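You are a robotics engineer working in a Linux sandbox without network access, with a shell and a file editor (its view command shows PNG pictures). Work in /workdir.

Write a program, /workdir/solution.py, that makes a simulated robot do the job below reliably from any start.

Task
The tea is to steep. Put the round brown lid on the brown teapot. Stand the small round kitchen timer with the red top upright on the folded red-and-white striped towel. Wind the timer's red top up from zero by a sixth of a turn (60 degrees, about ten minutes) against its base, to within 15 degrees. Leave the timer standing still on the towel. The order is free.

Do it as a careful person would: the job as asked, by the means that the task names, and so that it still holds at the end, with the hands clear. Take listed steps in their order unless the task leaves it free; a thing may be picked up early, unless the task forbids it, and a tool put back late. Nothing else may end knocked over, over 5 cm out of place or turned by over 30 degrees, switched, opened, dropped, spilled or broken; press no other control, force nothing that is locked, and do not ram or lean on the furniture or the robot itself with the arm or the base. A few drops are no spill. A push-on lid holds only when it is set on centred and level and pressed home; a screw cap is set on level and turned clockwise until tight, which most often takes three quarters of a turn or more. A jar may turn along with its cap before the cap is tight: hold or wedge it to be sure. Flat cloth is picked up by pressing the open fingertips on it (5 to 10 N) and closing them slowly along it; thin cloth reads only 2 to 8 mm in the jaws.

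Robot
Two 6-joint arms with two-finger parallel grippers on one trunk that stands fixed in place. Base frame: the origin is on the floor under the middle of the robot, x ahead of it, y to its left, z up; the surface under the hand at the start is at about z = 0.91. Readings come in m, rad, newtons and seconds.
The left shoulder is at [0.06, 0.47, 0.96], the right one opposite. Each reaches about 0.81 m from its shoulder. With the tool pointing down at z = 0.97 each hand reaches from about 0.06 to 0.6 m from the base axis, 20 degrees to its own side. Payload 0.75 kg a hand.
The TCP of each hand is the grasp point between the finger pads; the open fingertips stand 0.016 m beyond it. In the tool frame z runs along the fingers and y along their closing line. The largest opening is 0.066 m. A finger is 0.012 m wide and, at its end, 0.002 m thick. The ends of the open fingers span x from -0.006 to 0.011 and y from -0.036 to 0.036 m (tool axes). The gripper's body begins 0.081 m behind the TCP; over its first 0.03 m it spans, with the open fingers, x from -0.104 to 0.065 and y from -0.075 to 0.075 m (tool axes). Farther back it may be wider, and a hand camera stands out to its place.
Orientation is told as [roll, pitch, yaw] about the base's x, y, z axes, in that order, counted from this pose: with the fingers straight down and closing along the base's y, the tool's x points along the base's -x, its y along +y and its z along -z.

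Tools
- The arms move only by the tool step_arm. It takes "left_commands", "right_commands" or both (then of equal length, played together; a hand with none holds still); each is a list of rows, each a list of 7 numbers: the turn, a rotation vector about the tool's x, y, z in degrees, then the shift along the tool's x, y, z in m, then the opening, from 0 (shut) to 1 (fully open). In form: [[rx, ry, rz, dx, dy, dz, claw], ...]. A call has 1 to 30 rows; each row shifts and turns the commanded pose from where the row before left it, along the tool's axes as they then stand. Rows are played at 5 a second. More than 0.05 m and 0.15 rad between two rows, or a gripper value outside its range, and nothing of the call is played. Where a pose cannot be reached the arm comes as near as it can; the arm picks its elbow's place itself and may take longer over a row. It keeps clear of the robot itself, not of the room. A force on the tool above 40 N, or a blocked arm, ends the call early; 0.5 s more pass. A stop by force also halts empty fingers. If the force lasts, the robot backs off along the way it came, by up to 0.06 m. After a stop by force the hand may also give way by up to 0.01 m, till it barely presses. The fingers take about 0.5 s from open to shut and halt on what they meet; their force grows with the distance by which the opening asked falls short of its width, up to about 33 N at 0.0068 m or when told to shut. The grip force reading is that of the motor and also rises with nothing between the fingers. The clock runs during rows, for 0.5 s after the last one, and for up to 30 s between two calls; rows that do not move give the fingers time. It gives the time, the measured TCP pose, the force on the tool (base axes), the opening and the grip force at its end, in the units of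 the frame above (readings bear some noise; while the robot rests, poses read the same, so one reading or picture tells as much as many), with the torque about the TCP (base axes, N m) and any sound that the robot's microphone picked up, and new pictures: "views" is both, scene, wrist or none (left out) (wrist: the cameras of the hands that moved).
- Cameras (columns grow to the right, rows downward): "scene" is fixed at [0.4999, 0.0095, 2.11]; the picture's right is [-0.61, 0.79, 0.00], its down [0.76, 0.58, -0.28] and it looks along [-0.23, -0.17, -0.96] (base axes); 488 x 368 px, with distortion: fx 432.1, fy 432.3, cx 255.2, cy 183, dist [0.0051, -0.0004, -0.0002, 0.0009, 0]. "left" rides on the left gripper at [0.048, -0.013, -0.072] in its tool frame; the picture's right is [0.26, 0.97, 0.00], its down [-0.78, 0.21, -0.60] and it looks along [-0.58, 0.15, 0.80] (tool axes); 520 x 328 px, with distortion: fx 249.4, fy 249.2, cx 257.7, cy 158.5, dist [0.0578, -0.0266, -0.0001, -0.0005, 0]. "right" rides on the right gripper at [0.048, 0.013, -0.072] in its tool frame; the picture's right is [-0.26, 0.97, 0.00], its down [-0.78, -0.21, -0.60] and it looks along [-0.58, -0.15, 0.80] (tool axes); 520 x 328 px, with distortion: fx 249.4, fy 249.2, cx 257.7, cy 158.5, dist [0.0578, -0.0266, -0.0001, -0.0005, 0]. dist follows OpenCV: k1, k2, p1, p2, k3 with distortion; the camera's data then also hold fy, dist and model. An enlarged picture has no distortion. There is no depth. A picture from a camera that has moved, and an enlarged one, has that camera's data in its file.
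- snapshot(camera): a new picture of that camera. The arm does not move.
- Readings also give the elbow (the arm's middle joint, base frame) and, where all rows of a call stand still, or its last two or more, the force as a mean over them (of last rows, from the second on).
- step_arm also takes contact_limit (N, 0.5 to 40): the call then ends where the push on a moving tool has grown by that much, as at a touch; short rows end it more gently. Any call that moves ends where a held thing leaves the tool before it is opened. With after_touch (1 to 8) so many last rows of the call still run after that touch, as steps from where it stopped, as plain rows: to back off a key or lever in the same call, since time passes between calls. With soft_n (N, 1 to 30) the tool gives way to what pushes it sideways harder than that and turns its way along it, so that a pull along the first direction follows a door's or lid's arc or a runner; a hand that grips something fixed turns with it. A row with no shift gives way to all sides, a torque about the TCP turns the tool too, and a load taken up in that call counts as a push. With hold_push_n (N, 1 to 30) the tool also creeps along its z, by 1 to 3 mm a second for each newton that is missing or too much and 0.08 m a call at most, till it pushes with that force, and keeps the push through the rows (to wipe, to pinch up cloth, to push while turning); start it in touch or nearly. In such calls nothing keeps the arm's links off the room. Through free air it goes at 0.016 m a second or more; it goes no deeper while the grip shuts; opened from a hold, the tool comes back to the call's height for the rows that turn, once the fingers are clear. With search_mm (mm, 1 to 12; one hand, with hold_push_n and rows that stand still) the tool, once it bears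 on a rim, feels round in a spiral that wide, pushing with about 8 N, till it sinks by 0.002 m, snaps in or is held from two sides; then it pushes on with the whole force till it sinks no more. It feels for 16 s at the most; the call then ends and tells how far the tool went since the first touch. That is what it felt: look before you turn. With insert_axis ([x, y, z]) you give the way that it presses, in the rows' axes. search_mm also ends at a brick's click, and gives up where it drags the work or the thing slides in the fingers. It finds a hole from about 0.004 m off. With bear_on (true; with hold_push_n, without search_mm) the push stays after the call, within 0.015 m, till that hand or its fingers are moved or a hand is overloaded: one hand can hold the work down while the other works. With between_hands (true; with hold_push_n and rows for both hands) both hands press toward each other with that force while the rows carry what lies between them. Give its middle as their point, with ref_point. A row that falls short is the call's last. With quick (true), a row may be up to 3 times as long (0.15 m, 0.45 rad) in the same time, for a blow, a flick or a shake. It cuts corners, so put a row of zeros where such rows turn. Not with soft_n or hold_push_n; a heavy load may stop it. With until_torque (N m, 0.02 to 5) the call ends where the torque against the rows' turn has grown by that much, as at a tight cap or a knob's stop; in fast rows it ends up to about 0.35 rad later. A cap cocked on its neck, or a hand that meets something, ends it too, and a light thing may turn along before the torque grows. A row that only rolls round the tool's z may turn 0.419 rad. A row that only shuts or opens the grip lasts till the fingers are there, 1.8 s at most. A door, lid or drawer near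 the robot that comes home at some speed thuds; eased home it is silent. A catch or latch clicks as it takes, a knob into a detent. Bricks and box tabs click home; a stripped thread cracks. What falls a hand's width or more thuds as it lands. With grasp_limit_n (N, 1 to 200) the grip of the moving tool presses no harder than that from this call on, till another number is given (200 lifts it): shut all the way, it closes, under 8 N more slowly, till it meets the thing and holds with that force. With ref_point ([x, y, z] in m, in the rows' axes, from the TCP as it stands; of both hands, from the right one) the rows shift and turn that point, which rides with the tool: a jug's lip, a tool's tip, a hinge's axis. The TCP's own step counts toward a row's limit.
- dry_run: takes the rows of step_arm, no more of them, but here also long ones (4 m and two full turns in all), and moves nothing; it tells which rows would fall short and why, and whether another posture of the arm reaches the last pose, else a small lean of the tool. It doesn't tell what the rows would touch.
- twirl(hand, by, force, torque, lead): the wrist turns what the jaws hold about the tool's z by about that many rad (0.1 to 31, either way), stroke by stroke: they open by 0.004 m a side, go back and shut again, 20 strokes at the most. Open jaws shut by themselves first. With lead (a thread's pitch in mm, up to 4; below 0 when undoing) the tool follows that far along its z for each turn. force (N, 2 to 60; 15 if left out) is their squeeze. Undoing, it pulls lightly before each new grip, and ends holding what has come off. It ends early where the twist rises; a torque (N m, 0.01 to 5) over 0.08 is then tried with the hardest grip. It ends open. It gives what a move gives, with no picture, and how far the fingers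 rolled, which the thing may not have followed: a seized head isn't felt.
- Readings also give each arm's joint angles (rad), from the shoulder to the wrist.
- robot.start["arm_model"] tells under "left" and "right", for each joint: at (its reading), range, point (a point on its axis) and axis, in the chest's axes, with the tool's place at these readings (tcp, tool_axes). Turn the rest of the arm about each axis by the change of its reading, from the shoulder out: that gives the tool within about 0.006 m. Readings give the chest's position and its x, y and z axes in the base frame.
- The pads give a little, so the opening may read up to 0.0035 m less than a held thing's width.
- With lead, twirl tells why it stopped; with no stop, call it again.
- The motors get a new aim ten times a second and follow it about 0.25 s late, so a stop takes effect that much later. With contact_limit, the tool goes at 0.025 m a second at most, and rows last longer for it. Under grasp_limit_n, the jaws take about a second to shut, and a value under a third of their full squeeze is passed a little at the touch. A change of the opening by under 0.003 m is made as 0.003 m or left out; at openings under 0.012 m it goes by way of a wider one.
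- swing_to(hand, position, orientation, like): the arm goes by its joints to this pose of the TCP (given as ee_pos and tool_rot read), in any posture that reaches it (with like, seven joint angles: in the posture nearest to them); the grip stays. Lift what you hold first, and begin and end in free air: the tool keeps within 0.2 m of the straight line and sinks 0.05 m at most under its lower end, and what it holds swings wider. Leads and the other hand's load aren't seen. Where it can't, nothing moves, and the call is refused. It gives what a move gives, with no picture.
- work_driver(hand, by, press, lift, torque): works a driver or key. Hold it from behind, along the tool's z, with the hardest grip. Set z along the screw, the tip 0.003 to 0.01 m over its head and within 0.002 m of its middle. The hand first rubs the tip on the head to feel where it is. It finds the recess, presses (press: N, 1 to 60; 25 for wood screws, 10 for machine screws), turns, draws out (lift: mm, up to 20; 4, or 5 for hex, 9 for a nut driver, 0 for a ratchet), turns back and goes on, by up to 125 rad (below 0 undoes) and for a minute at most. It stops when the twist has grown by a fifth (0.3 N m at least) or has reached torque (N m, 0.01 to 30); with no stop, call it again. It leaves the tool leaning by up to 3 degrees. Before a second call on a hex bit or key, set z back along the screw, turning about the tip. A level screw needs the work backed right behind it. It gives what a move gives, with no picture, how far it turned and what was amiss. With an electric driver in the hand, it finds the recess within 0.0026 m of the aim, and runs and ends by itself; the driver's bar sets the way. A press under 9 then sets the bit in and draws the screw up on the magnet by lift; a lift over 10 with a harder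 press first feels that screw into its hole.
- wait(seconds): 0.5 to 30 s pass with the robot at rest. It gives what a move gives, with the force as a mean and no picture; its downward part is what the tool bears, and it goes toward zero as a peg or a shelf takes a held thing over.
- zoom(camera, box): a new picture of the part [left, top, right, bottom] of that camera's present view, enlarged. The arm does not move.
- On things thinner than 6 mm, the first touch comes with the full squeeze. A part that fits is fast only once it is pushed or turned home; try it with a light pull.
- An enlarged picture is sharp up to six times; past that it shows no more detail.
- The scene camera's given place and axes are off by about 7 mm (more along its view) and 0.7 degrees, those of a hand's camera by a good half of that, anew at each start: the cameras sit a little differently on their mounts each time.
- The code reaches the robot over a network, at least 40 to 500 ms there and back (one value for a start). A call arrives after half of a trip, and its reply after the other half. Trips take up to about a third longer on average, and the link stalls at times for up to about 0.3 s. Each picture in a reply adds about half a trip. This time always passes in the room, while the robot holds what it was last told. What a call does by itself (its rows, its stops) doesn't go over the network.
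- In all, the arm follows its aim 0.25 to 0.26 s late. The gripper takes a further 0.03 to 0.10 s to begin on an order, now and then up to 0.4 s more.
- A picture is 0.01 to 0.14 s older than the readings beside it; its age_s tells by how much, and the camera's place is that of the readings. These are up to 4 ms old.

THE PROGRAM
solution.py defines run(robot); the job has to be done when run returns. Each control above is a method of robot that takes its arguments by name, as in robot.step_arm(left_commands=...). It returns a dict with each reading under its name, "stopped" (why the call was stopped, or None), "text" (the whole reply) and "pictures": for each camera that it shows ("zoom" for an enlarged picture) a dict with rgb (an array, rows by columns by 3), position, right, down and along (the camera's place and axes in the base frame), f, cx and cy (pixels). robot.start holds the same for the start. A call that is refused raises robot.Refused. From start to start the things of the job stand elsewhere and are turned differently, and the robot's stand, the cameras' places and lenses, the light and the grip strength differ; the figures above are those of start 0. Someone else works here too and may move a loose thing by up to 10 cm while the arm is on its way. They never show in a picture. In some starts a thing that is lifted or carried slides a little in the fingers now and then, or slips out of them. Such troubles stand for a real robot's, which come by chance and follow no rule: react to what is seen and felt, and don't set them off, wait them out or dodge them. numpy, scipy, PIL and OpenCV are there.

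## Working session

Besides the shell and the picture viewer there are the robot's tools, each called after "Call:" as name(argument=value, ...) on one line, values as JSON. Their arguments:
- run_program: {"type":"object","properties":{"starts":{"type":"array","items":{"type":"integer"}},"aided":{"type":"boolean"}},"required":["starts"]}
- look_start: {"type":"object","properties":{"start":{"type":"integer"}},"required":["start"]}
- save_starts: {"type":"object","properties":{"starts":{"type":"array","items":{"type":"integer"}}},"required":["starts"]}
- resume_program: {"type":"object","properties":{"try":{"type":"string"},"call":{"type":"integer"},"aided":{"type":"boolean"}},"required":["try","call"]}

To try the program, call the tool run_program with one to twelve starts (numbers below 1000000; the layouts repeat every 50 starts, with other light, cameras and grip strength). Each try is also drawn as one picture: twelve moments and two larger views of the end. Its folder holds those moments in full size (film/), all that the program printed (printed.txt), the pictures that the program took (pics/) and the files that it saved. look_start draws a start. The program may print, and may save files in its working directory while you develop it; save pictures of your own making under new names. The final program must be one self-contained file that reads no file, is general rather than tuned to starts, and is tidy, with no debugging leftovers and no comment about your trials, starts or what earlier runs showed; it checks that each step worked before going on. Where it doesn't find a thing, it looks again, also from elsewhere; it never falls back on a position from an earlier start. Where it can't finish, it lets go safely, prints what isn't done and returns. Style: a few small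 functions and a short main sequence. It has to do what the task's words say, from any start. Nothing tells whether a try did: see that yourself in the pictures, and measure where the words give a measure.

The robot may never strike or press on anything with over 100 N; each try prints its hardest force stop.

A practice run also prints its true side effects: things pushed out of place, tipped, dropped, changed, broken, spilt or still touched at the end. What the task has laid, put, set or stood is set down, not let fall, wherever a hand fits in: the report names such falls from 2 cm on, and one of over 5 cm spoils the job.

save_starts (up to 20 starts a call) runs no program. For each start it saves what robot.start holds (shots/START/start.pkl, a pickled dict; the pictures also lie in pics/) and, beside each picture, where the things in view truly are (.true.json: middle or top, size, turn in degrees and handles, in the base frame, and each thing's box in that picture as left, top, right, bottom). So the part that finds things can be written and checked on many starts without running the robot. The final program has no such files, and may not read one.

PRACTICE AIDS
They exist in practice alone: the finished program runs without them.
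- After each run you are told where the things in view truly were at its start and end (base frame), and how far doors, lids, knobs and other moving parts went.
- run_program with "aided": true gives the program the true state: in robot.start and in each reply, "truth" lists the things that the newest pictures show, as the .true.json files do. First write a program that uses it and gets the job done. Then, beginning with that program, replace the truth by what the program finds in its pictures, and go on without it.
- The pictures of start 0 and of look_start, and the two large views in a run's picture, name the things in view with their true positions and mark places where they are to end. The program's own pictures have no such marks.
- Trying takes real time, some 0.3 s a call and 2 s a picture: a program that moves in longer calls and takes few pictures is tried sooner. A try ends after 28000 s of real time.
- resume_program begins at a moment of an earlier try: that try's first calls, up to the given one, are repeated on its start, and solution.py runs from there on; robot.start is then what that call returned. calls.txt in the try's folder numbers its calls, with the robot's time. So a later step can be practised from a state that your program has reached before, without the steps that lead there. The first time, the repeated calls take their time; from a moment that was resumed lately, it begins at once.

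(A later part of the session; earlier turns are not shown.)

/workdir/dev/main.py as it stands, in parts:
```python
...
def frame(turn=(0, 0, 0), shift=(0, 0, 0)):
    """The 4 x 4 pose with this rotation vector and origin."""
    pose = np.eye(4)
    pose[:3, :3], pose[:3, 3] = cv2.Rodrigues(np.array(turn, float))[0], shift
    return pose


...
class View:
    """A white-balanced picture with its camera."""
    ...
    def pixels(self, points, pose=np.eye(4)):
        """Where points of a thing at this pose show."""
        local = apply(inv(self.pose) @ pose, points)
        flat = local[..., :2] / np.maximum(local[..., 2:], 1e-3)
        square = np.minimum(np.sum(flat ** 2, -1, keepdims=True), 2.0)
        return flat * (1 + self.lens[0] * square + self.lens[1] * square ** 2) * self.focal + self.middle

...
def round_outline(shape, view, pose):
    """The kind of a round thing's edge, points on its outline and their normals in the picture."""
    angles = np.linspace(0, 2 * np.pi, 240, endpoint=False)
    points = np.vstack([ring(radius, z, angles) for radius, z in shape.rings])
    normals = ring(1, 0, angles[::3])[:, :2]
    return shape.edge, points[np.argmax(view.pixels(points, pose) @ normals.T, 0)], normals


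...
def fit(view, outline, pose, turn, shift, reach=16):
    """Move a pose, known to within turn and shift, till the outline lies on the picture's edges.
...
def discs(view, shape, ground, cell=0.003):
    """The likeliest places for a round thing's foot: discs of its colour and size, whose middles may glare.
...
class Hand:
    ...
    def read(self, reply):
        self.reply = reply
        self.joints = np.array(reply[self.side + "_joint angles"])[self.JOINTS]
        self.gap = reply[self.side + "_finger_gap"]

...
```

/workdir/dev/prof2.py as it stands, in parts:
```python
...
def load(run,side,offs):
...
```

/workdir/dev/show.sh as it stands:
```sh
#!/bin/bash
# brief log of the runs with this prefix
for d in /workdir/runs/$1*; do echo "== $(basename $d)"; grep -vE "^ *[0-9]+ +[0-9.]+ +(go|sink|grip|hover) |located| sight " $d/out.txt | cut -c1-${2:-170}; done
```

```bash
cd /workdir && ls runs | tail -20; cat dev/x7.py; cut -c1-220 runs/021_start22/out.txt | head -80; cat dev/ontowel.py; cat dev/t_ontowel.py
```

```text
020_start11
020_start17
020_start19
020_start20
020_start23
020_start24
020_start25
020_start26
020_start27
020_start29
020_start30
020_start6
021_start1
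021_start10
021_start13
021_start16
021_start20
021_start22
021_start32
021_start37


def run(robot):
    job = Job(robot)
    job.attempt(job.stand_timer, "the timer does not stand on the towel")
    job.attempt(job.wind_timer, "the timer is not wound by a sixth of a turn")
    is_on_towel(job.survey())
  3   4.3 on_towel False kitchen timer:[0.455, 0.171, 0.927] yaw-132.0 tilt0 dial:0.0 folded tea towel:[0.462, 0.006, 0.918] yaw95.0 tilt0
  3   4.3 located timer [0.4585 0.1701 0.91  ]
  3   4.3 located towel [0.468 0.001 0.927]
  4   8.5   go l [0.364 0.120 1.153 0.220 0.000 0.000] miss [-1.2 0.8 2.3] [0.1 0.1 -0.0] lag [7 -3 -8 -0 -5 -1] q [0.85 0.30 0.86 0.00 1.77 -0.00] F [-14 17 -17] gap 0.066
  5   9.4 towel [0.456 0.022 0.927] folded tea towel:[0.462, 0.006, 0.918] yaw95.0 tilt0
  6  11.1   go l [0.389 0.222 1.125 0.100 0.000 0.000] miss [0.9 0.9 -0.1] [0.1 -0.2 -0.2] lag [-0 -38 3 -0 -2 2] q [0.64 0.14 1.17 0.00 1.72 0.00] F [16 -13 12] gap 0.066
  7  11.9 sight l timer [1.] raw [0.4546 0.179  0.9088] -> [0.4553 0.1636 0.9101] [ 0.  -0.1] offs [ 0.   0.1  0.   1.6 -1.4  0.2] kitchen timer:[0.455, 0.171, 0.927] yaw-132.0 tilt0 dial:0.0
  8  13.7   go l [0.398 0.217 1.046 0.500 0.300 0.000] miss [-0.2 0.9 -0.5] [0.1 0.3 -0.2] lag [-1 -35 6 1 -12 -2] q [0.64 -0.10 1.81 -0.03 0.96 -0.30] F [13 -10 5] gap 0.066
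  9  14.6 sight l timer [0.84] raw [0.4543 0.1678 0.9098] -> [0.4567 0.1678 0.9103] [ 0.6 -0.5] offs [-0.   0.2 -0.2  1.4 -1.4  2.3] kitchen timer:[0.455, 0.171, 0.927] yaw-132.0 tilt0 dial:0.0
 10  16.2   go l [0.457 0.168 1.053 0.400 0.000 -0.000] miss [-1.6 -0.7 1.4] [0.2 0.0 0.1] lag [4 2 -20 -2 2 7] q [0.65 0.20 1.38 -0.02 1.19 -0.04] F [-12 12 -8] gap 0.066
 11  17.2   go l [0.427 0.190 1.007 0.400 0.000 -0.000] miss [-1.0 -1.8 -0.7] [-0.0 0.2 -0.1] lag [-1 -35 -0 5 -7 -4] q [0.66 0.10 1.68 -0.03 0.99 -0.03] F [14 -10 2] gap 0.066
 12  18.1 sight l timer [0.88] raw [0.4562 0.1673 0.9105] -> [0.4575 0.1666 0.9103] [ 0.5 -0.1] offs [-0.   0.3 -0.1  1.3 -1.7  2.1] kitchen timer:[0.455, 0.171, 0.927] yaw-132.0 tilt0 dial:0.0
 13  19.5   go l [0.457 0.167 1.005 0.400 0.000 -0.000] miss [-2.8 -1.2 0.8] [0.1 0.0 0.0] lag [2 7 -28 1 6 -3] q [0.65 0.22 1.52 -0.02 1.03 -0.04] F [-13 12 -6] gap 0.066
 14  20.8   sink l [0.456 0.167 0.985 0.400 0.000 -0.000] miss [-1.6 -0.4 -1.4] [-0.1 0.4 0.0] lag [-6 -2 -2 -0 -7 -5] q [0.65 0.24 1.55 -0.03 0.98 -0.04] F [1 -2 7] gap 0.066
 15  21.8   sink l [0.459 0.166 0.976 0.400 0.000 -0.000] miss [1.2 0.6 1.1] [0.0 -0.1 0.0] lag [-5 -2 2 3 -6 -6] q [0.65 0.25 1.57 -0.02 0.94 -0.04] F [2 -2 7] gap 0.066
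 16  22.9   sink l [0.457 0.166 0.966 0.400 0.000 -0.000] miss [-0.1 -0.9 0.9] [0.0 -0.1 -0.4] lag [2 1 -1 -1 -3 -2] q [0.65 0.25 1.60 -0.02 0.91 -0.03] F [4 -2 7] gap 0.066
 17  24.4   grip l [0.457 0.166 0.966 0.400 0.000 -0.000] miss [-0.2 0.2 -0.6] [-0.0 -0.1 -0.3] lag [2 1 -3 -0 -1 -2] q [0.65 0.25 1.60 -0.02 0.91 -0.03] F [3 -2 8] gap 0.0606
 18  24.4 has_moved False 0.0 folded tea towel:[0.462, 0.006, 0.918] yaw95.0 tilt0 
 19  26.1   go l [0.457 0.166 1.010 0.402 0.000 -0.000] miss [0.2 -0.2 -2.9] [0.2 0.7 0.2] lag [-3 -49 -11 -1 -5 4] q [0.65 0.23 1.49 -0.02 1.06 -0.04] F [-0 -0 -12] gap 0.0606
 20  28.0   go l [0.453 0.024 1.010 0.452 0.000 0.000] miss [-0.9 1.0 -3.9] [0.2 0.6 0.0] lag [8 -9 -21 -3 3 4] q [0.84 0.55 1.01 -0.02 1.17 -0.04] F [-17 20 -10] gap 0.0606
 21  28.9 held timer share 0.7125 0.75 change [ 0.3  0.  -0. ] [-0.  -0.7  0.5] foot [21.3  0.1 51.2]
 21  28.9   hover l [0.453 0.024 1.010 0.452 0.000 0.000] miss [-0.9 0.1 22.8] [0.2 0.7 0.0] lag [8 -12 -18 -3 1 4] q [0.84 0.55 1.00 -0.02 1.17 -0.04] F [-17 19 -10] gap 0.0606
 22  28.9 has_moved False 0.18 folded tea towel:[0.462, 0.006, 0.918] yaw95.0 tilt0 
 23  30.3   sink l [0.455 0.025 0.999 0.441 0.000 0.000] miss [-0.4 1.5 -7.5] [-0.1 0.5 0.3] lag [5 -16 3 1 -7 4] q [0.85 0.56 1.00 -0.03 1.17 -0.04] F [-2 5 0] gap 0.0606
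 24  31.2   sink l [0.455 0.024 0.998 0.425 0.000 0.000] miss [0.3 0.3 2.3] [0.1 -0.5 -0.1] lag [7 -10 0 -0 -3 7] q [0.85 0.56 1.01 -0.02 1.16 -0.04] F [4 -3 7] gap 0.0606
 25  32.1   sink l [0.453 0.024 0.995 0.425 0.000 0.000] miss [-1.4 -0.9 -0.7] [0.1 0.1 -0.1] lag [6 -11 0 -2 0 8] q [0.85 0.57 1.01 -0.02 1.17 -0.04] F [-2 3 0] gap 0.0606
 26  33.4   sink l [0.456 0.024 0.981 0.405 0.000 0.000] miss [-0.6 1.8 6.7] [0.2 -0.3 0.3] lag [0 -1 3 -5 -11 3] q [0.84 0.59 1.02 -0.02 1.15 -0.04] F [-3 2 7] gap 0.0606
 26  33.4 SAT timer -1.3 at [0.456 0.022 0.927]
 27  33.4 has_moved False 0.09 folded tea towel:[0.462, 0.006, 0.918] yaw95.0 tilt0 
 29  37.4   go l [0.446 0.036 1.048 0.405 0.000 0.000] miss [-0.1 -1.6 -1.0] [0.4 0.0 0.4] lag [3 -45 -24 -3 10 5] q [0.84 0.53 0.89 -0.02 1.34 -0.04] F [-1 -0 -9] gap 0.066
 30  38.9   go l [0.432 0.052 1.144 0.565 0.000 0.000] miss [-1.6 -1.9 -3.7] [0.1 0.5 0.2] lag [0 -36 -37 4 11 -3] q [0.85 0.38 0.87 -0.02 1.36 -0.04] F [0 1 -9] gap 0.066
 32  40.9 on_towel True kitchen timer:[0.455, 0.028, 0.944] yaw-142.0 tilt0 dial:1.0 folded tea towel:[0.462, 0.006, 0.918] yaw95.0 tilt0
 33  40.9 located timer [0.459 0.025 0.927]
 34  45.3   go l [0.387 0.105 1.129 0.235 0.000 0.000] miss [-0.8 3.2 1.3] [0.2 0.0 0.2] lag [13 -3 -14 -3 1 9] q [0.83 0.36 0.85 -0.02 1.73 -0.05] F [-15 17 -16] gap 0.066
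 35  46.3 sight l timer [0.42] raw [0.4487 0.0289 0.9601] -> [0.4434 0.0344 0.9593] [-4.7  7.3] offs [ 0.1  0.4 -0.3  1.4 -1.5  2. ] kitchen timer:[0.455, 0.028, 0.944] yaw-142.0 tilt0 dial:1.0
 36  48.1   go l [0.398 0.098 1.095 0.500 0.300 0.000] miss [0.4 1.2 -1.9] [0.2 0.3 -0.3] lag [-0 -43 5 -1 -10 -3] q [0.83 0.16 1.33 -0.02 1.18 -0.34] F [13 -16 9] gap 0.066
 37  49.0 FAILED the timer is not where it was
 38  50.2   go l [0.385 0.112 1.145 0.500 0.300 0.000] miss [0.9 0.8 -0.7] [-0.0 0.0 0.2] lag [6 -40 -16 2 7 2] q [0.83 0.12 1.22 -0.02 1.33 -0.34] F [1 1 -8] gap 0.066
 40  52.2 located timer [0.459 0.025 0.927]
 41  56.3   go l [0.387 0.105 1.129 0.235 0.000 0.000] miss [-3.7 1.7 3.3] [0.2 -0.2 0.2] lag [10 12 -31 -3 6 6] q [0.83 0.34 0.87 -0.02 1.72 -0.04] F [-14 17 -15] gap 0.066
 42  57.2 sight l timer [0.46] raw [0.4447 0.0282 0.9612] -> [0.4395 0.0332 0.9605] [-3.   7.4] offs [ 0.2  0.4 -0.4  1.5 -1.2  1.8] kitchen timer:[0.455, 0.028, 0.944] yaw-142.0 tilt0 dial:1.0
 43  59.0   go l [0.394 0.097 1.096 0.500 0.300 0.000] miss [-1.7 0.1 -0.9] [0.2 0.5 -0.1] lag [4 -38 2 2 -15 -5] q [0.84 0.15 1.34 -0.03 1.19 -0.33] F [14 -15 7] gap 0.066
 44  59.9 FAILED the timer is not where it was
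 45  61.1   go l [0.381 0.111 1.145 0.500 0.300 0.000] miss [0.7 -0.9 0.9] [0.1 0.0 0.2] lag [2 -41 -9 2 -0 -2] q [0.84 0.11 1.22 -0.03 1.33 -0.33] F [-0 1 -8] gap 0.066
 47  63.1 located timer [0.459 0.025 0.927]
 48  67.2   go l [0.387 0.105 1.129 0.235 0.000 0.000] miss [-1.0 -0.5 -0.1] [0.2 0.0 0.1] lag [4 2 -27 0 9 -1] q [0.84 0.35 0.87 -0.02 1.71 -0.03] F [-14 17 -16] gap 0.066
 49  68.1 sight l timer [0.45] raw [0.4436 0.0263 0.9606] -> [0.4382 0.0318 0.9598] [-3.7  7.5] offs [ 0.4  0.5 -0.5  1.7 -1.   1.6] kitchen timer:[0.455, 0.028, 0.944] yaw-142.0 tilt0 dial:1.0
 50  69.8   go l [0.393 0.096 1.096 0.500 0.300 0.000] miss [-1.0 -0.5 -0.3] [0.3 0.6 -0.1] lag [3 -42 10 2 -21 -4] q [0.84 0.15 1.33 -0.03 1.19 -0.33] F [14 -15 8] gap 0.066
 51  70.7 FAILED the timer is not where it was
 52  72.0   go l [0.380 0.110 1.145 0.500 0.300 0.000] miss [1.1 -0.5 0.4] [0.0 -0.1 0.2] lag [3 -40 -13 2 6 1] q [0.84 0.11 1.22 -0.03 1.32 -0.33] F [1 -0 -9] gap 0.066
 54  74.0 located timer [0.459 0.025 0.927]
 55  78.1   go l [0.387 0.105 1.129 0.235 0.000 0.000] miss [-2.4 -0.6 0.2] [0.3 0.3 0.2] lag [5 3 -27 -2 3 1] q [0.83 0.35 0.87 -0.02 1.71 -0.03] F [-14 16 -15] gap 0.066
 56  79.0 sight l timer [0.44] raw [0.4435 0.0255 0.9583] -> [0.4375 0.0315 0.9574] [-5.1  7.5] offs [ 0.4  0.5 -0.6  1.7 -0.7  1.6] kitchen timer:[0.455, 0.028, 0.944] yaw-142.0 tilt0 dial:1.0
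 57  80.8   go l [0.392 0.096 1.093 0.500 0.300 0.000] miss [0.1 -1.2 0.3] [0.3 0.1 -0.1] lag [3 -41 8 -1 -11 -4] q [0.84 0.15 1.35 -0.03 1.16 -0.33] F [13 -14 8] gap 0.066
 58  81.7 FAILED the timer is not where it was
 59  82.9   go l [0.380 0.110 1.145 0.500 0.300 0.000] miss [1.3 -0.7 1.0] [0.3 -0.3 0.2] lag [5 -40 -12 -3 6 3] q [0.84 0.11 1.23 -0.02 1.32 -0.34] F [0 -1 -9] gap 0.066
 61  84.9 located timer [0.459 0.025 0.927]
 62  89.0   go l [0.387 0.105 1.129 0.235 0.000 0.000] miss [-4.3 1.2 0.7] [0.1 -0.1 0.2] lag [7 18 -49 1 17 3] q [0.83 0.33 0.89 -0.03 1.69 -0.04] F [-14 17 -16] gap 0.066
 63  89.8 sight l timer [0.45] raw [0.4459 0.0247 0.9561] -> [0.4385 0.0315 0.955 ] [-7.2  7.4] offs [ 0.5  0.6 -0.7  1.8 -0.4  1.8] kitchen timer:[0.455, 0.028, 0.944] yaw-142.0 tilt0 dial:1.0
 64  91.6   go l [0.393 0.096 1.091 0.500 0.300 0.000] miss [-0.8 0.1 -0.5] [0.3 0.3 -0.1] lag [6 -39 4 -1 -12 -2] q [0.83 0.15 1.36 -0.03 1.15 -0.33] F [14 -15 8] gap 0.066
 65  92.5 FAILED the timer is not where it was
 66  93.8   go l [0.381 0.110 1.145 0.500 0.300 0.000] miss [-0.5 -1.3 0.7] [0.1 -0.2 0.3] lag [2 -34 -20 2 7 0] q [0.84 0.11 1.23 -0.03 1.31 -0.34] F [1 1 -8] gap 0.066
 68  95.7 located timer [0.459 0.025 0.927]
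 69  99.8   go l [0.387 0.105 1.129 0.235 0.000 0.000] miss [-2.2 -1.1 -3.3] [0.1 0.1 0.1] lag [2 11 -52 2 24 -4] q [0.83 0.34 0.90 -0.03 1.68 -0.03] F [-15 17 -15] gap 0.066
 70 100.7 sight l timer [0.52] raw [0.4465 0.036  0.9493] -> [0.4247 0.0385 0.9477] [-3.9 -5.5] offs [ 0.3  0.4 -1.2  3.6  2.6  3.1] kitchen timer:[0.455, 0.028, 0.944] yaw-142.0 tilt0 dial:1.0
 71 102.8   go l [0.380 0.103 1.083 0.500 0.300 0.000] miss [-0.7 -1.8 -1.5] [0.3 0.3 -0.4] lag [1 -39 3 2 -11 -12] q [0.85 0.10 1.46 -0.06 1.05 -0.35] F [13 -14 7] gap 0.066
 72 103.7 sight l timer [0.84] raw [0.433  0.0282 0.9208] -> [0.4505 0.018  0.9258] [ 0.5 -0.7] offs [ 0.6  0.6 -0.5  1.8 -1.4  1.7] kitchen timer:[0.455, 0.028, 0.944] yaw-142.0 tilt0 dial:1.0
 73 106.5   go l [0.418 0.028 1.024 0.340 0.000 0.589] miss [-1.0 -2.0 0.7] [0.0 -0.0 0.2] lag [-0 -1 -24 -2 7 2] q [0.96 0.58 0.87 -0.24 1.45 0.63] F [-12 18 -6] gap 0.066
 74 107.4 sight l timer [0.72] raw [0.45   0.0165 0.9244] -> [0.4515 0.019  0.9259] [0.5 0. ] offs [ 0.5  0.3 -0.2  1.5 -1.3  2.2] kitchen timer:[0.455, 0.028, 0.944] yaw-142.0 tilt0 dial:1.0
 75 108.8   go l [0.451 0.019 1.020 0.485 0.000 0.589] miss [0.8 1.1 1.0] [-0.1 0.2 0.0] lag [-1 -14 1 -7 -20 10] q [0.94 0.63 0.84 -0.34 1.33 0.67] F [-17 20 -8] gap 0.066
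 76 110.0   sink l [0.452 0.021 1.001 0.405 0.000 0.589] miss [-1.1 1.9 -1.5] [0.5 -0.5 0.1] lag [1 -8 5 -2 -1 0] q [0.93 0.66 0.83 -0.28 1.34 0.65] F [2 -4 6] gap 0.066
 77 111.0   sink l [0.452 0.020 0.998 0.405 0.000 0.589] miss [-0.2 0.6 -4.9] [0.5 -0.5 -0.1] lag [6 -11 1 -7 -4 4] q [0.93 0.66 0.84 -0.28 1.34 0.66] F [5 -7 9] gap 0.066
 78 111.8   sink l [0.451 0.019 0.991 0.405 0.000 0.589] miss [-0.0 -0.3 0.5] [-0.0 -0.2 -0.1] lag [5 -9 -2 -5 2 2] q [0.93 0.67 0.84 -0.28 1.33 0.66] F [-3 7 1] gap 0.066
 79 112.9   sink l [0.451 0.019 0.983 0.405 0.000 0.589] miss [0.1 -0.2 2.9] [-0.1 -0.1 -0.0] lag [-1 -6 2 0 -7 1] q [0.93 0.67 0.87 -0.29 1.31 0.67] F [1 -1 6] gap 0.066
 80 113.8   sink l [0.451 0.019 0.981 0.405 0.000 0.589] miss [0.2 -0.4 0.5] [-0.0 -0.1 0.0] lag [-2 -6 2 2 -6 -1] q [0.93 0.67 0.87 -0.29 1.30 0.67] F [2 -4 7] gap 0.066
 81 115.3   grip l [0.451 0.019 0.981 0.405 0.000 0.589] miss [0.0 0.6 -1.2] [-0.1 -0.0 -0.0] lag [-1 -8 2 2 -6 -1] q [0.93 0.67 0.87 -0.29 1.30 0.67] F [-2 2 6] gap 0.0606
 82 116.4   go l [0.452 0.019 0.966 0.405 0.000 0.589] miss [0.2 0.4 13.7] [0.4 -1.1 0.3] lag [-2 12 11 7 -7 8] q [0.93 0.65 0.91 -0.29 1.26 0.67] F [10 -14 23] gap 0.0606
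 83 119.1   go l [0.452 0.019 0.966 0.405 0.000 -0.589] miss [1.4 1.4 14.9] [-1.4 -1.5 -0.6] lag [1 21 -3 2 15 -15] q [0.76 0.64 0.93 0.23 1.24 -0.74] F [-13 12 6] gap 0.0608
 85 122.5   go l [0.449 0.036 1.032 0.440 0.000 -0.589] miss [-0.0 1.4 -0.7] [0.1 0.2 0.2] lag [-2 -51 -13 3 0 8] q [0.74 0.59 0.85 0.25 1.38 -0.74] F [-2 0 -10] gap 0.066
 86 124.4   go l [0.429 0.071 1.146 0.510 -0.000 0.000] miss [-1.1 0.1 1.4] [0.1 -0.0 0.0] lag [5 -38 -19 -5 4 5] q [0.81 0.36 0.85 -0.02 1.44 -0.04] F [-1 2 -11] gap 0.066
import pickle,sys,glob,numpy as np,cv2
sys.path.insert(0,'dev'); import main as M
from numpy.linalg import norm
np.set_printoptions(precision=2,suppress=True,linewidth=220)
import os
cache='dev/scenes.pkl'; C=pickle.load(open(cache,'rb')) if os.path.exists(cache) else {}
for d in sorted(glob.glob('runs/01[3-9]*')+glob.glob('runs/0[2-9]*')):
    if d in C or not os.path.exists(d+'/log.pkl'): continue
    log,ex=pickle.load(open(d+'/log.pkl','rb')); out=[]; T={}
    for i,(n,k,r) in enumerate(log):
        for x in r.get('truth',[]): T[x['name']]=x
        if n=='snapshot' and any(l[0]=='swing_to' for l in log[max(0,i-2):i]) and 'truth' in r:
            out.append((i,r['pictures']['scene'],dict(T)))
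    C[d]=out[:3]+out[3:][-3:]
pickle.dump(C,open(cache,'wb'))
if __name__=='__main__':
  for d,out in C.items():
    for i,p,T in out:
        t,w=np.array(T['kitchen timer']['centre']),np.array(T['folded tea towel']['centre'])
        if t[2]<0.94: continue
        v=M.View(p); tw=M.find_towel(v); ds=list(M.discs(v,M.TIMER,M.TOWEL_TOP))
        pts,rgb=M.from_above(v,0.98,0.003); near=norm((pts-t)[...,:2],axis=-1)
        red=M.is_colour('red',rgb); sat=(rgb[...,0]-rgb[...,2])/rgb[...,0]
        hue=(rgb[...,1]-rgb[...,2])/(rgb[...,0]-rgb[...,2])
        c=near<0.022
        print(d[5:],i,M.is_on_towel(v),len(ds),red[c].mean().round(2),'sat',np.percentile(sat[c],[10,50,90]),'hue',np.percentile(hue[c],[10,50,90]),np.median(rgb[c],0))
import pickle,sys,glob,json,numpy as np
sys.path.insert(0,'dev')
from main import *
def best(view,cell=0.003):
    shape=TIMER; towel=find_towel(view)
    if towel is None: return [0,0],False
    points, rgb = from_above(view, TOWEL_TOP + shape.height, cell)
    own = is_colour(shape.colour, rgb)
    size = int(1.5 * shape.radius / cell)
    radius = np.hypot(*np.mgrid[-size:size + 1, -size:size + 1]) * cell / shape.radius
    disc = radius < 0.95; out=[]
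    for o in (own,own&~is_colour('pale',rgb)):
        score = cv2.filter2D(o - 1.0 * (~o & ~is_colour("dark", rgb)), -1, disc / disc.sum())
        out.append(score[norm((points-towel)[...,:2],axis=-1)<0.07].max().round(2))
    return out,is_on_towel(view)
for run in sorted(glob.glob('runs/01[3-9]*')):
    log,ex=pickle.load(open(f'{run}/log.pkl','rb'))
    r=[r for n,k,r in log if n=='snapshot'][-1]
    print(run,*best(View(r['pictures']['scene'])))
print(np.array([best(View(pickle.load(open(f'shots/{s}/start.pkl','rb'))['pictures']['scene']))[0] for s in range(40)]).T)
```

```bash
cd /workdir && cat > dev/t_tw.py <<'E'
import pickle,sys,numpy as np,cv2
sys.path.insert(0,'dev'); import main as M
from functools import partial
np.set_printoptions(precision=4,suppress=True,linewidth=220)
log,ex=pickle.load(open('runs/021_start22/log.pkl','rb'))
tiles=[]
for e in ex:
    if e[0]=='view' and e[1] in (35,37,42,70):
        p=log[e[1]][2]['pictures'][e[4]]; v=M.View(p,e[2])
        foot=np.array([0.459,0.025,0.927])
        gs=[foot,*M.discs(v,M.TIMER,0.927)]
        im=cv2.resize(p['rgb'],None,fx=2,fy=2,interpolation=cv2.INTER_CUBIC)
        for g,c in zip(gs,[(0,255,0),(0,0,255),(255,255,0),(0,255,255)]):
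            s,P=M.fit(v,partial(M.round_outline,M.TIMER),M.frame(shift=g),0.05,0.02)
            print(e[1],g,round(s,2),P[:3,3],np.degrees(P[:2,2]))
            for pose,r in ((M.frame(shift=g),1),(P,2)):
                _,pts,_=M.round_outline(M.TIMER,v,pose)
                for q in v.pixels(pts,pose)[::2]: cv2.circle(im,tuple((q*2+0.5).astype(int).tolist()),r,c,-1)
        tiles.append(im)
cv2.imwrite('dev/m1.png',np.vstack([np.hstack(tiles[:2]),np.hstack(tiles[2:4])])[...,::-1])
E
python3 dev/t_tw.py
```

```text
35 [0.459 0.025 0.927] 0.42 [0.4487 0.0289 0.9601] [-4.8822  7.3485]
35 [ 0.864 -0.023  0.927] 0.61 [ 0.8546 -0.0174  0.9321] [-11.1876  -0.1452]
35 [0.456 0.022 0.927] 0.42 [0.4489 0.0284 0.9599] [-4.8958  7.6923]
37 [0.459 0.025 0.927] 0.69 [0.4567 0.0225 0.9269] [-0.7545 -0.8195]
37 [0.456 0.022 0.927] 0.68 [0.4571 0.0225 0.9269] [-1.0425 -0.8216]
42 [0.459 0.025 0.927] 0.42 [0.4439 0.0294 0.962 ] [-3.0033  6.7015]
42 [ 0.864 -0.026  0.927] 0.57 [ 0.8517 -0.0205  0.9321] [-10.8523   0.549 ]
42 [0.456 0.019 0.927] 0.46 [0.4447 0.0282 0.9612] [-3.2558  7.4412]
70 [0.459 0.025 0.927] 0.52 [0.4465 0.036  0.9493] [-6.9426 -4.9429]
70 [0.447 0.019 0.927] 0.48 [0.4417 0.0253 0.9558] [-4.9048  7.3566]
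70 [ 0.81  -0.014  0.927] 0.54 [ 0.8383 -0.0262  0.9225] [-6.6458  2.2883]
```

View /workdir/dev/m1.png

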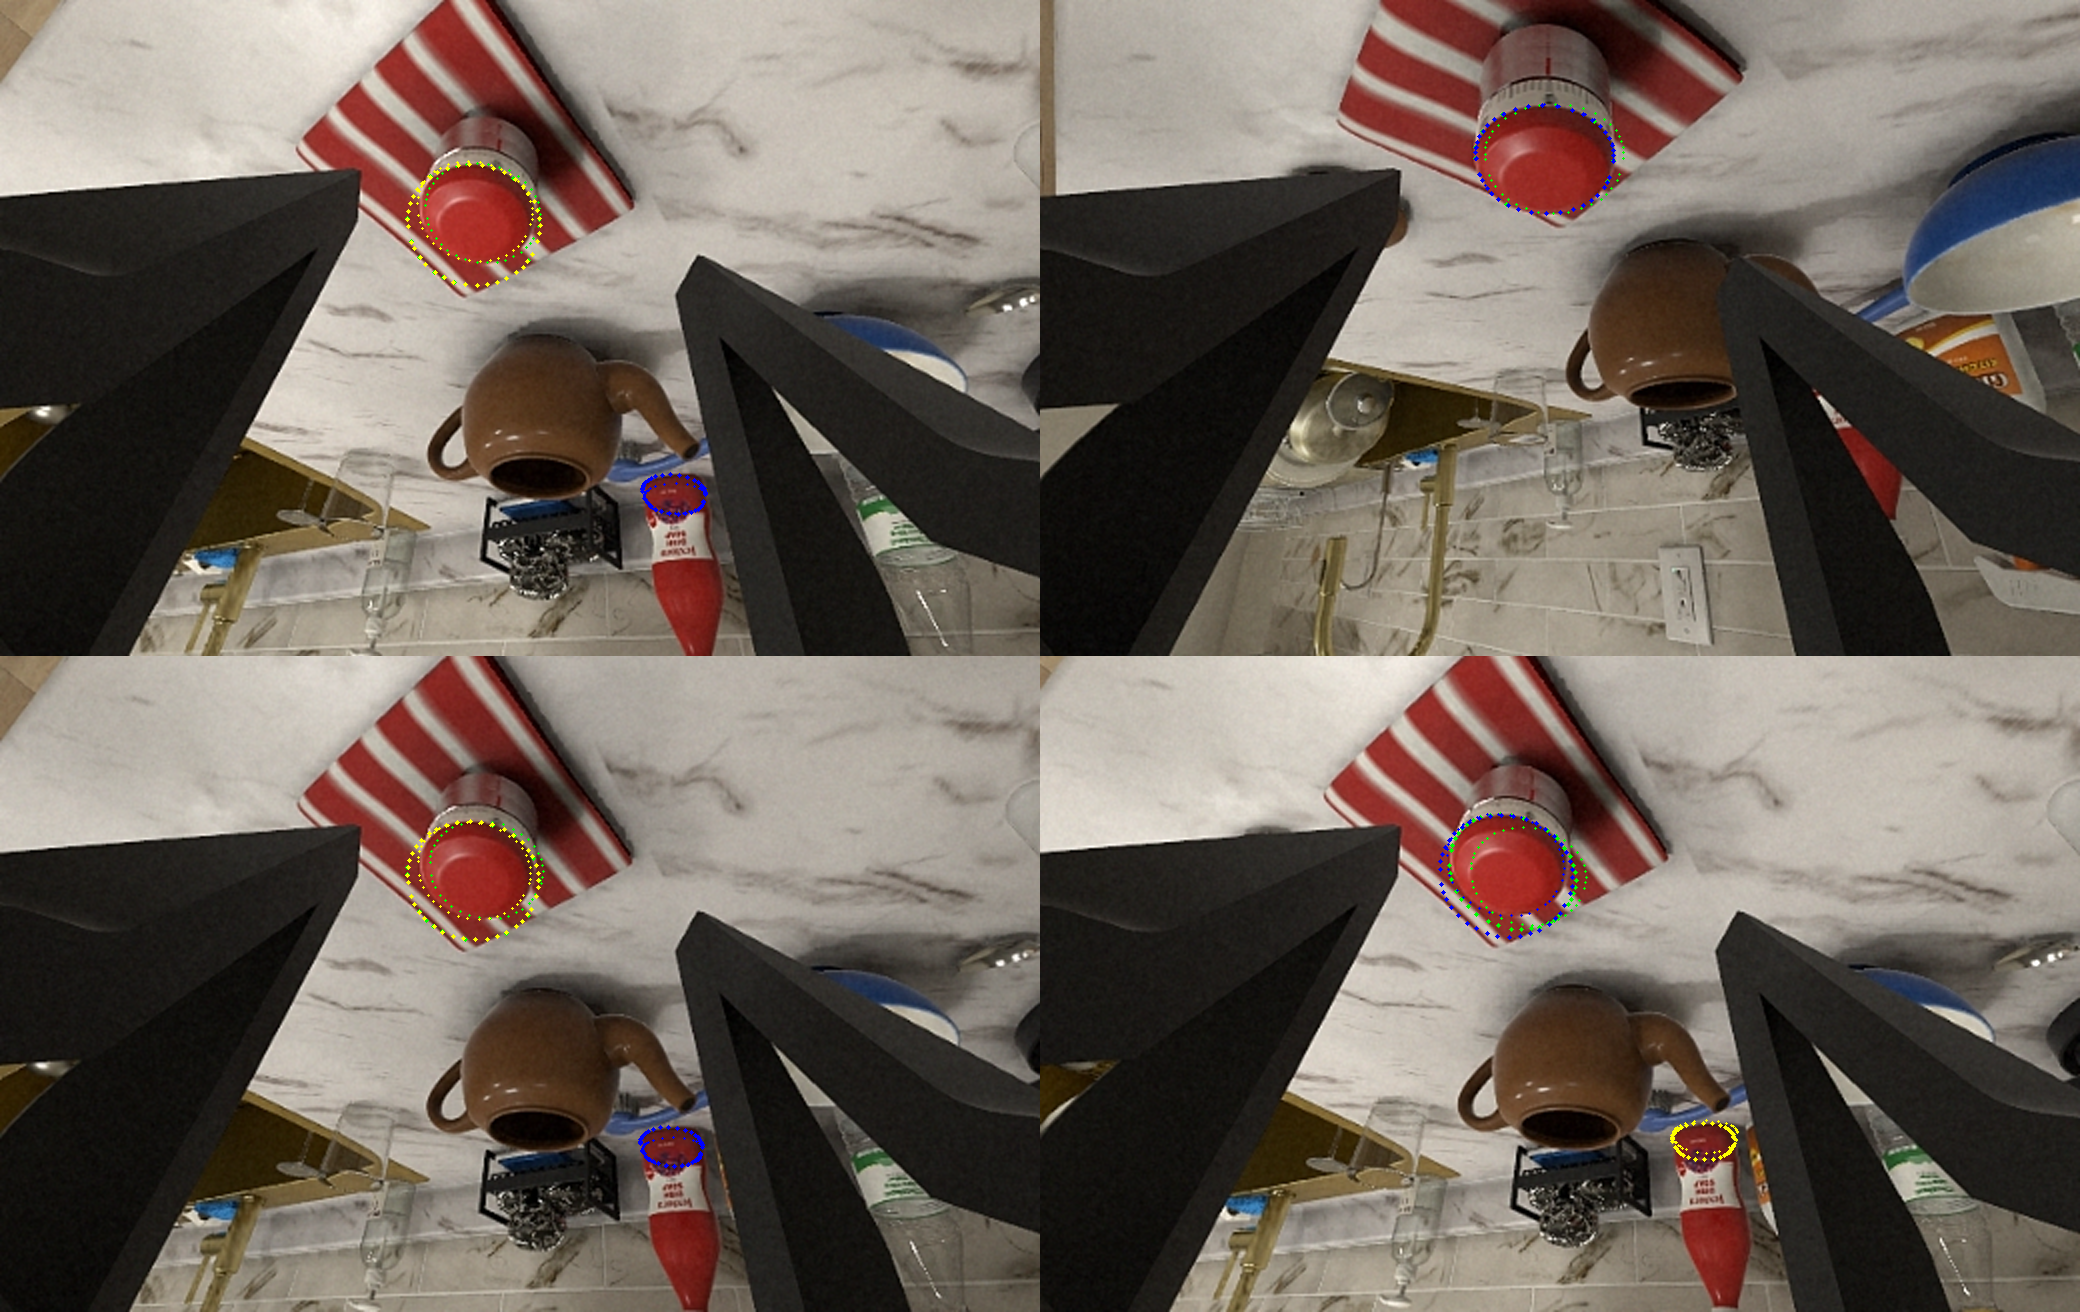

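```bash
cd /workdir && cat > dev/t_tw2.py <<'E'
import pickle,sys,glob,re,numpy as np,cv2
sys.path.insert(0,'dev'); import main as M
from functools import partial
from numpy.linalg import norm
np.set_printoptions(precision=4,suppress=True,linewidth=220)
for d in sorted(glob.glob('runs/021*')):
    log,ex=pickle.load(open(d+'/log.pkl','rb')); txt=open(d+'/out.txt').read().split('\n')
    on=[int(l.split()[0]) for l in txt if 'on_towel True' in l][0]
    foot=None; n=0
    for e in ex:
        if e[0]!='view' or e[1]<on: continue
        n+=1
        if n>5: break
        for l in txt:
            if 'located timer' in l and int(l.split()[0])<e[1]: foot=np.array(l.split('[')[1].strip(']').split(),float)
        p=log[e[1]][2]['pictures'][e[4]]; v=M.View(p,e[2])
        gs=[g for g in (foot,*M.discs(v,M.TIMER,0.927)) if norm(g-foot)<0.1]
        out=[]
        for reach in (16,6):
            s,P=max((M.fit(v,partial(M.round_outline,M.TIMER),M.frame(shift=g),0.05,0.02,reach) for g in gs),key=lambda f:f[0])
            out.append(f'{s:.2f} {P[:3,3]}')
        print(d[5:],e[1],len(gs),*out)
E
python3 dev/t_tw2.py; grep -h " sight " runs/01[5-9]*/out.txt runs/020*/out.txt | python3 -c "
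import sys,re,numpy as np
R={}
for l in sys.stdin:
    n=l.split()[4]; s=float(re.search(r'\[([\d. ]+)\] raw',l).group(1).split()[0]); z=float(re.search(r'raw \[([^\]]+)\]',l).group(1).split()[2]); R.setdefault(n,[]).append((s,z))
for n,v in R.items(): print(n,len(v),np.percentile(v,[0,1,5,50,95,99,100],axis=0).T.round(3))
"
```

```text
021_start1 53 2 0.64 [0.4629 0.0137 0.9288] 0.64 [0.4631 0.0133 0.9284]
021_start1 55 2 0.89 [0.4598 0.0103 0.9254] 0.89 [0.4598 0.0103 0.9254]
021_start1 57 2 0.78 [0.4588 0.0094 0.9234] 0.78 [0.4588 0.0094 0.9234]
021_start1 80 2 0.62 [0.4564 0.0071 0.9364] 0.62 [0.4566 0.007  0.9363]
021_start1 82 2 0.89 [0.4562 0.0092 0.9256] 0.89 [0.4561 0.0092 0.9257]
021_start10 54 2 0.72 [ 0.4926 -0.002   0.929 ] 0.72 [ 0.4926 -0.0021  0.929 ]
021_start10 56 2 0.93 [ 0.4943 -0.0015  0.9259] 0.93 [ 0.4943 -0.0015  0.9259]
021_start10 58 2 0.86 [ 0.4916 -0.003   0.9255] 0.86 [ 0.4916 -0.003   0.9255]
021_start10 80 2 0.71 [ 0.493  -0.0026  0.9286] 0.72 [ 0.4928 -0.0023  0.9288]
021_start10 82 2 0.91 [ 0.4937 -0.001   0.9269] 0.91 [ 0.4937 -0.001   0.9269]
021_start13 34 2 0.56 [0.3315 0.139  0.9277] 0.56 [0.3315 0.139  0.9278]
021_start13 36 2 0.70 [0.3332 0.1404 0.9283] 0.70 [0.3332 0.1405 0.9284]
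021_start13 38 2 0.61 [0.3334 0.1393 0.9292] 0.61 [0.3335 0.1393 0.9292]
021_start16 34 2 0.74 [ 0.4673 -0.0038  0.9259] 0.74 [ 0.4673 -0.0038  0.926 ]
021_start16 36 2 0.76 [ 0.4681 -0.0022  0.9276] 0.76 [ 0.4682 -0.0023  0.9275]
021_start16 38 2 0.85 [ 0.4677 -0.0035  0.9238] 0.85 [ 0.4677 -0.0035  0.9238]
021_start16 58 2 0.76 [ 0.4682 -0.0039  0.9286] 0.76 [ 0.4682 -0.0039  0.9286]
021_start16 60 2 0.76 [ 0.4684 -0.0032  0.927 ] 0.76 [ 0.4684 -0.0032  0.927 ]
021_start20 76 2 0.68 [ 0.4407 -0.0136  0.9254] 0.68 [ 0.4407 -0.0136  0.9254]
021_start20 78 2 0.81 [0.4126 0.0085 0.9253] 0.81 [0.4126 0.0085 0.9253]
021_start20 80 2 0.89 [0.4119 0.0079 0.9258] 0.89 [0.4119 0.0079 0.9258]
021_start20 101 2 0.66 [0.4109 0.007  0.927 ] 0.66 [0.4109 0.007  0.927 ]
021_start20 103 2 0.84 [0.4105 0.0087 0.9262] 0.84 [0.4105 0.0087 0.9262]
021_start22 35 2 0.42 [0.4487 0.0289 0.9601] 0.50 [0.4515 0.0201 0.9353]
021_start22 37 2 0.69 [0.4567 0.0225 0.9269] 0.68 [0.4573 0.0225 0.9269]
021_start22 42 2 0.46 [0.4447 0.0282 0.9612] 0.51 [0.4516 0.0181 0.9344]
021_start22 44 2 0.68 [0.4535 0.0225 0.9256] 0.68 [0.4535 0.0225 0.9256]
021_start22 49 2 0.45 [0.4436 0.0263 0.9606] 0.50 [0.4489 0.0171 0.9348]
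021_start32 34 2 0.51 [0.4932 0.0618 0.9346] 0.51 [0.4935 0.0618 0.9345]
021_start32 36 2 0.88 [0.505  0.0642 0.9239] 0.88 [0.505  0.0641 0.9239]
021_start32 38 2 0.64 [0.5023 0.0636 0.9237] 0.64 [0.5023 0.0636 0.9237]
021_start32 60 2 0.46 [0.5035 0.074  0.9449] 0.55 [0.5023 0.0628 0.9311]
021_start32 62 2 0.88 [0.5025 0.0643 0.9271] 0.88 [0.5025 0.0643 0.9271]
021_start37 38 2 0.70 [0.5012 0.0464 0.9281] 0.69 [0.5013 0.0463 0.928 ]
021_start37 40 2 0.89 [0.502  0.0471 0.9251] 0.89 [0.502  0.0471 0.9251]
021_start37 42 2 0.85 [0.5019 0.0459 0.9254] 0.85 [0.5018 0.0459 0.9255]
021_start37 64 2 0.70 [0.5042 0.0453 0.9273] 0.70 [0.5041 0.0454 0.9274]
021_start37 66 2 0.89 [0.5036 0.0456 0.9274] 0.89 [0.5036 0.0456 0.9274]
lid 130 [[0.76  0.775 0.844 0.95  1.    1.    1.   ]
 [0.904 0.905 0.907 0.91  0.911 0.913 0.915]]
teapot 80 [[0.7   0.716 0.76  0.905 0.98  0.99  0.99 ]
 [0.908 0.908 0.909 0.91  0.912 0.912 0.913]]
timer 341 [[0.46  0.52  0.75  1.    1.    1.    1.   ]
 [0.905 0.907 0.909 0.911 0.928 0.944 0.947]]
```

```bash
cd /workdir && grep " sight . timer" runs/01[5-9]*/out.txt runs/020*/out.txt | python3 -c "
import sys,re
for l in sys.stdin:
    z=float(re.search(r'raw \[([^\]]+)\]',l).group(1).split()[2])
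    if z>0.916: print(l[:260].rstrip())
" | head -20; dev/show.sh 020_start20 | head -40
```

```text
runs/017_start6/out.txt:105 165.3 sight l timer [0.46] raw [0.3847 0.057  0.9459] -> [0.3784 0.0528 0.9448] [-6.5 -2.3] offs [ 0.2 -0.1  0.7 -1.1 -2.7 -3.3] kitchen timer:[0.374, 0.046, 0.944] yaw-101.0 tilt0 dial:53.7
runs/017_start6/out.txt:107 168.4 sight l timer [0.79] raw [0.3808 0.0475 0.9282] -> [0.3817 0.0468 0.9278] [0.3 0.1] offs [ 0.2  0.   0.7 -1.1 -2.8 -3.4] kitchen timer:[0.374, 0.046, 0.944] yaw-101.0 tilt0 dial:53.3
runs/017_start6/out.txt:110 172.9 sight l timer [0.89] raw [0.381  0.0464 0.9271] -> [0.3812 0.0468 0.927 ] [0.1 0.4] offs [ 0.2  0.   0.6 -1.1 -2.8 -3.5] kitchen timer:[0.374, 0.046, 0.944] yaw-101.0 tilt0 dial:52.9
runs/017_start6/out.txt:145 225.1 sight l timer [0.59] raw [0.3887 0.0476 0.9371] -> [0.3868 0.0429 0.9362] [-3.1 -5. ] offs [ 0.1  0.2  0.5 -1.1 -2.8 -3.5] kitchen timer:[0.38, 0.038, 0.944] yaw-101.0 tilt0 dial:47.4
runs/017_start6/out.txt:147 228.2 sight l timer [0.9] raw [0.3878 0.0392 0.9275] -> [0.3879 0.0387 0.9275] [ 0.2 -0. ] offs [ 0.1  0.2  0.6 -1.  -2.9 -3.7] kitchen timer:[0.38, 0.038, 0.944] yaw-101.0 tilt0 dial:47.1
runs/017_start6/out.txt:155 239.9 sight l timer [0.8] raw [0.3878 0.0378 0.9265] -> [0.388  0.0385 0.9267] [0.2 0.4] offs [ 0.1  0.1  0.6 -1.1 -2.9 -3.7] kitchen timer:[0.38, 0.038, 0.944] yaw-101.0 tilt0 dial:45.9
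runs/017_start6/out.txt:192 297.2 sight l timer [0.6] raw [0.3902 0.045  0.9343] -> [0.3878 0.0409 0.9338] [-3.2 -4.2] offs [ 0.1  0.3  0.5 -1.  -2.9 -3.8] kitchen timer:[0.38, 0.038, 0.944] yaw-101.0 tilt0 dial:62.0
runs/017_start6/out.txt:194 300.2 sight l timer [0.89] raw [0.3881 0.0382 0.9273] -> [0.388  0.0378 0.9273] [0.3 0. ] offs [ 0.1  0.2  0.6 -0.9 -3.  -4. ] kitchen timer:[0.38, 0.038, 0.944] yaw-101.0 tilt0 dial:61.7
runs/017_start6/out.txt:197 304.9 sight l timer [0.9] raw [0.387  0.0385 0.926 ] -> [0.3871 0.0388 0.9263] [0.3 0.1] offs [ 0.1  0.2  0.6 -1.  -3.  -4.1] kitchen timer:[0.38, 0.038, 0.944] yaw-101.0 tilt0 dial:61.3
runs/017_start6/out.txt:234 360.2 sight l timer [0.59] raw [0.3872 0.0405 0.9352] -> [0.387  0.0365 0.9347] [-1.2 -5. ] offs [-0.   0.2  0.5 -0.9 -3.  -4.2] kitchen timer:[0.38, 0.033, 0.944] yaw-106.0 tilt0 dial:58.9
runs/017_start6/out.txt:236 363.5 sight l timer [0.89] raw [0.3886 0.0338 0.9281] -> [0.3886 0.0333 0.928 ] [ 0.1 -0.2] offs [-0.   0.2  0.6 -0.8 -3.1 -4.3] kitchen timer:[0.38, 0.033, 0.944] yaw-106.0 tilt0 dial:58.5
runs/017_start6/out.txt:239 368.1 sight l timer [0.91] raw [0.3885 0.0331 0.9271] -> [0.3888 0.0334 0.9271] [0.2 0.4] offs [-0.   0.2  0.6 -0.9 -3.1 -4.3] kitchen timer:[0.38, 0.033, 0.944] yaw-106.0 tilt0 dial:58.1
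runs/017_start6/out.txt:275 421.6 sight l timer [0.6] raw [0.3865 0.0365 0.9375] -> [0.3865 0.0323 0.9371] [-1.2 -5.5] offs [-0.2  0.3  0.5 -0.8 -3.1 -4.4] kitchen timer:[0.38, 0.029, 0.944] yaw-108.0 tilt0 dial:56.0
runs/017_start6/out.txt:277 425.0 sight l timer [0.9] raw [0.3895 0.0298 0.9268] -> [0.3895 0.0297 0.9269] [ 0.1 -0.1] offs [-0.2  0.3  0.6 -0.8 -3.2 -4.4] kitchen timer:[0.38, 0.029, 0.944] yaw-108.0 tilt0 dial:55.7
runs/017_start6/out.txt:285 436.5 sight l timer [0.75] raw [0.3892 0.0283 0.9263] -> [0.3895 0.0287 0.9264] [0.3 0.1] offs [-0.2  0.2  0.6 -0.8 -3.2 -4.3] kitchen timer:[0.38, 0.029, 0.944] yaw-108.0 tilt0 dial:54.5
runs/017_start6/out.txt:320 491.6 sight l timer [0.55] raw [0.3863 0.0369 0.9382] -> [0.3864 0.0327 0.9378] [-1.3 -5.9] offs [-0.4  0.3  0.6 -0.8 -3.2 -4.4] kitchen timer:[0.379, 0.027, 0.944] yaw-109.0 tilt0 dial:62.1
runs/017_start6/out.txt:322 494.8 sight l timer [0.9] raw [0.3891 0.0292 0.9271] -> [0.3891 0.029  0.9271] [ 0.2 -0. ] offs [-0.4  0.2  0.7 -0.8 -3.2 -4.5] kitchen timer:[0.379, 0.027, 0.944] yaw-109.0 tilt0 dial:61.8
runs/017_start6/out.txt:325 499.3 sight l timer [0.96] raw [0.3899 0.0292 0.9269] -> [0.39   0.0296 0.9269] [0.1 0.3] offs [-0.4  0.2  0.7 -0.8 -3.2 -4.4] kitchen timer:[0.379, 0.027, 0.944] yaw-109.0 tilt0 dial:61.3
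runs/017_start6/out.txt:364 557.2 sight l timer [0.5] raw [0.383  0.0445 0.9464] -> [0.3824 0.0382 0.9456] [-2.6 -9. ] offs [-0.6  0.2  0.6 -0.8 -3.2 -4.4] kitchen timer:[0.375, 0.028, 0.944] yaw-111.0 tilt0 dial:55.2
runs/017_start6/out.txt:366 560.4 sight l timer [0.88] raw [0.3875 0.0314 0.9272] -> [0.3875 0.0312 0.9272] [ 0.3 -0.1] offs [-0.6  0.2  0.7 -0.8 -3.3 -4.5] kitchen timer:[0.375, 0.028, 0.944] yaw-111.0 tilt0 dial:54.9
== 020_start20
 20  26.8 has_moved False 0.0 teapot:[0.643, -0.189, 0.969] yaw-96.0 tilt0 
 23  33.7 held lid share 0.4875 0.5625 change [ 0.1  0.2 -0. ] [-0.1 -1.4  0.4] foot [24.1 -0.  32.9]
 24  33.7 has_moved False 0.18 teapot:[0.643, -0.189, 0.969] yaw-96.0 tilt0 lid-mouth [-2.7 -4.3 40. ] tilt 3
 27  35.9 ALIGN believed [-0.   1.2 12.7] lid-mouth [-1.5  0.7 13. ] tilt 1 lean 0.7272
 28  37.2 SAT lid -0.1 at [ 0.6311 -0.1719  1.0194]
 29  37.2 has_moved False 0.09 teapot:[0.643, -0.189, 0.969] yaw-96.0 tilt0 lid-mouth [ 0.3 -0.2  0. ] tilt 0
 34  43.8 covered True 1.0 1.0775 lid-mouth [-0.6  2.5  0. ] tilt 0
 53  67.8 scale [None, None] share 0.8625 kitchen timer:[0.302, 0.285, 0.927] yaw114.0 tilt0 dial:67.2
 56  72.8 scale [None, None] share 0.8125 kitchen timer:[0.302, 0.285, 0.927] yaw114.0 tilt0 dial:66.7
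 59  76.7 scale [None, None] share 0.9125 kitchen timer:[0.302, 0.285, 0.927] yaw114.0 tilt0 dial:66.3
 63  86.9 scale [np.float64(25.3), np.float64(64.5)] share 0.9 kitchen timer:[0.302, 0.285, 0.927] yaw114.0 tilt0 dial:65.3
 66  90.3 on_towel False kitchen timer:[0.302, 0.285, 0.927] yaw114.0 tilt0 dial:64.9 folded tea towel:[0.423, -0.007, 0.918] yaw-142.0 tilt0
 68  95.1 towel [0.426 0.004 0.927] folded tea towel:[0.423, -0.007, 0.918] yaw-142.0 tilt0
 81 109.6 has_moved False 0.0 folded tea towel:[0.423, -0.007, 0.918] yaw-142.0 tilt0 
 84 115.1 held timer share 0.65 0.8125 change [-0.3 -0.4  0.4] [-2.3  0.2  2.8] foot [19.4 -0.1 52.6]
 85 115.1 has_moved False 0.54 folded tea towel:[0.423, -0.007, 0.918] yaw-142.0 tilt0 
 92 121.8 FAILED something is in the hand's way
 95 126.9 held timer share 0.825 0.85 change [-0.2 -0.2  0. ] [-0.1 -0.  -0.5] foot [19.3 -0.1 52.1]
100 131.6 SAT timer -0.7 at [0.2934 0.2985 0.9271]
106 138.7 on_towel False kitchen timer:[0.304, 0.285, 0.927] yaw106.0 tilt0 dial:58.9 folded tea towel:[0.422, -0.005, 0.918] yaw-142.0 tilt0
108 143.4 towel [0.426 0.007 0.927] folded tea towel:[0.422, -0.005, 0.918] yaw-142.0 tilt0
121 158.1 has_moved False 0.0 folded tea towel:[0.422, -0.005, 0.918] yaw-142.0 tilt0 
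124 163.7 held timer share 0.2875 0.8125 change [ 0.4 -0.1 -0.4] [-0.9  1.1  4.2] foot [21.5  0.3 54.2]
125 163.7 has_moved False 0.36 folded tea towel:[0.422, -0.005, 0.918] yaw-142.0 tilt0 
130 168.9 FAILED something is in the hand's way
133 173.9 held timer share 0.8375 0.85 change [-0.1 -0.  -0. ] [-0.2 -0.  -0.3] foot [21.3  0.3 53.8]
137 177.7 SAT timer -1.2 at [0.2956 0.2981 0.9269]
143 185.1 on_towel False kitchen timer:[0.305, 0.284, 0.927] yaw103.0 tilt0 dial:57.0 folded tea towel:[0.422, -0.005, 0.918] yaw-142.0 tilt0
145 189.8 towel [0.423 0.007 0.927] folded tea towel:[0.422, -0.005, 0.918] yaw-142.0 tilt0
158 204.1 has_moved False 0.0 folded tea towel:[0.422, -0.005, 0.918] yaw-142.0 tilt0 
161 209.6 held timer share 0.225 0.7625 change [ 0.5  0.2 -1. ] [-1.3  0.7  5. ] foot [21.   0.1 54.9]
162 209.6 has_moved False 0.27 folded tea towel:[0.422, -0.005, 0.918] yaw-141.0 tilt0 
166 213.8 FAILED something is in the hand's way
169 218.9 held timer share 0.8375 0.8375 change [-0.2 -0.1 -0. ] [-0.1 -0.  -0.4] foot [20.9  0.1 54.5]
173 222.8 SAT timer -0.6 at [0.2962 0.2977 0.9271]
179 230.3 on_towel False kitchen timer:[0.307, 0.285, 0.927] yaw82.0 tilt0 dial:39.7 folded tea towel:[0.422, -0.004, 0.918] yaw-142.0 tilt0
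187 239.1 scale [None, None] share 0.85 kitchen timer:[0.307, 0.285, 0.927] yaw82.0 tilt0 dial:38.9
190 244.1 scale [None, None] share 0.8125 kitchen timer:[0.307, 0.285, 0.927] yaw82.0 tilt0 dial:38.4
193 248.1 scale [np.float64(-6.1), None] share 0.925 kitchen timer:[0.307, 0.285, 0.927] yaw82.0 tilt0 dial:38.0Traceback (most recent call last):
  File "<string>", line 5, in <module>
    if z>0.916: print(l[:260].rstrip())
                ~~~~~^^^^^^^^^^^^^^^^^^
BrokenPipeError: [Errno 32] Broken pipe
```

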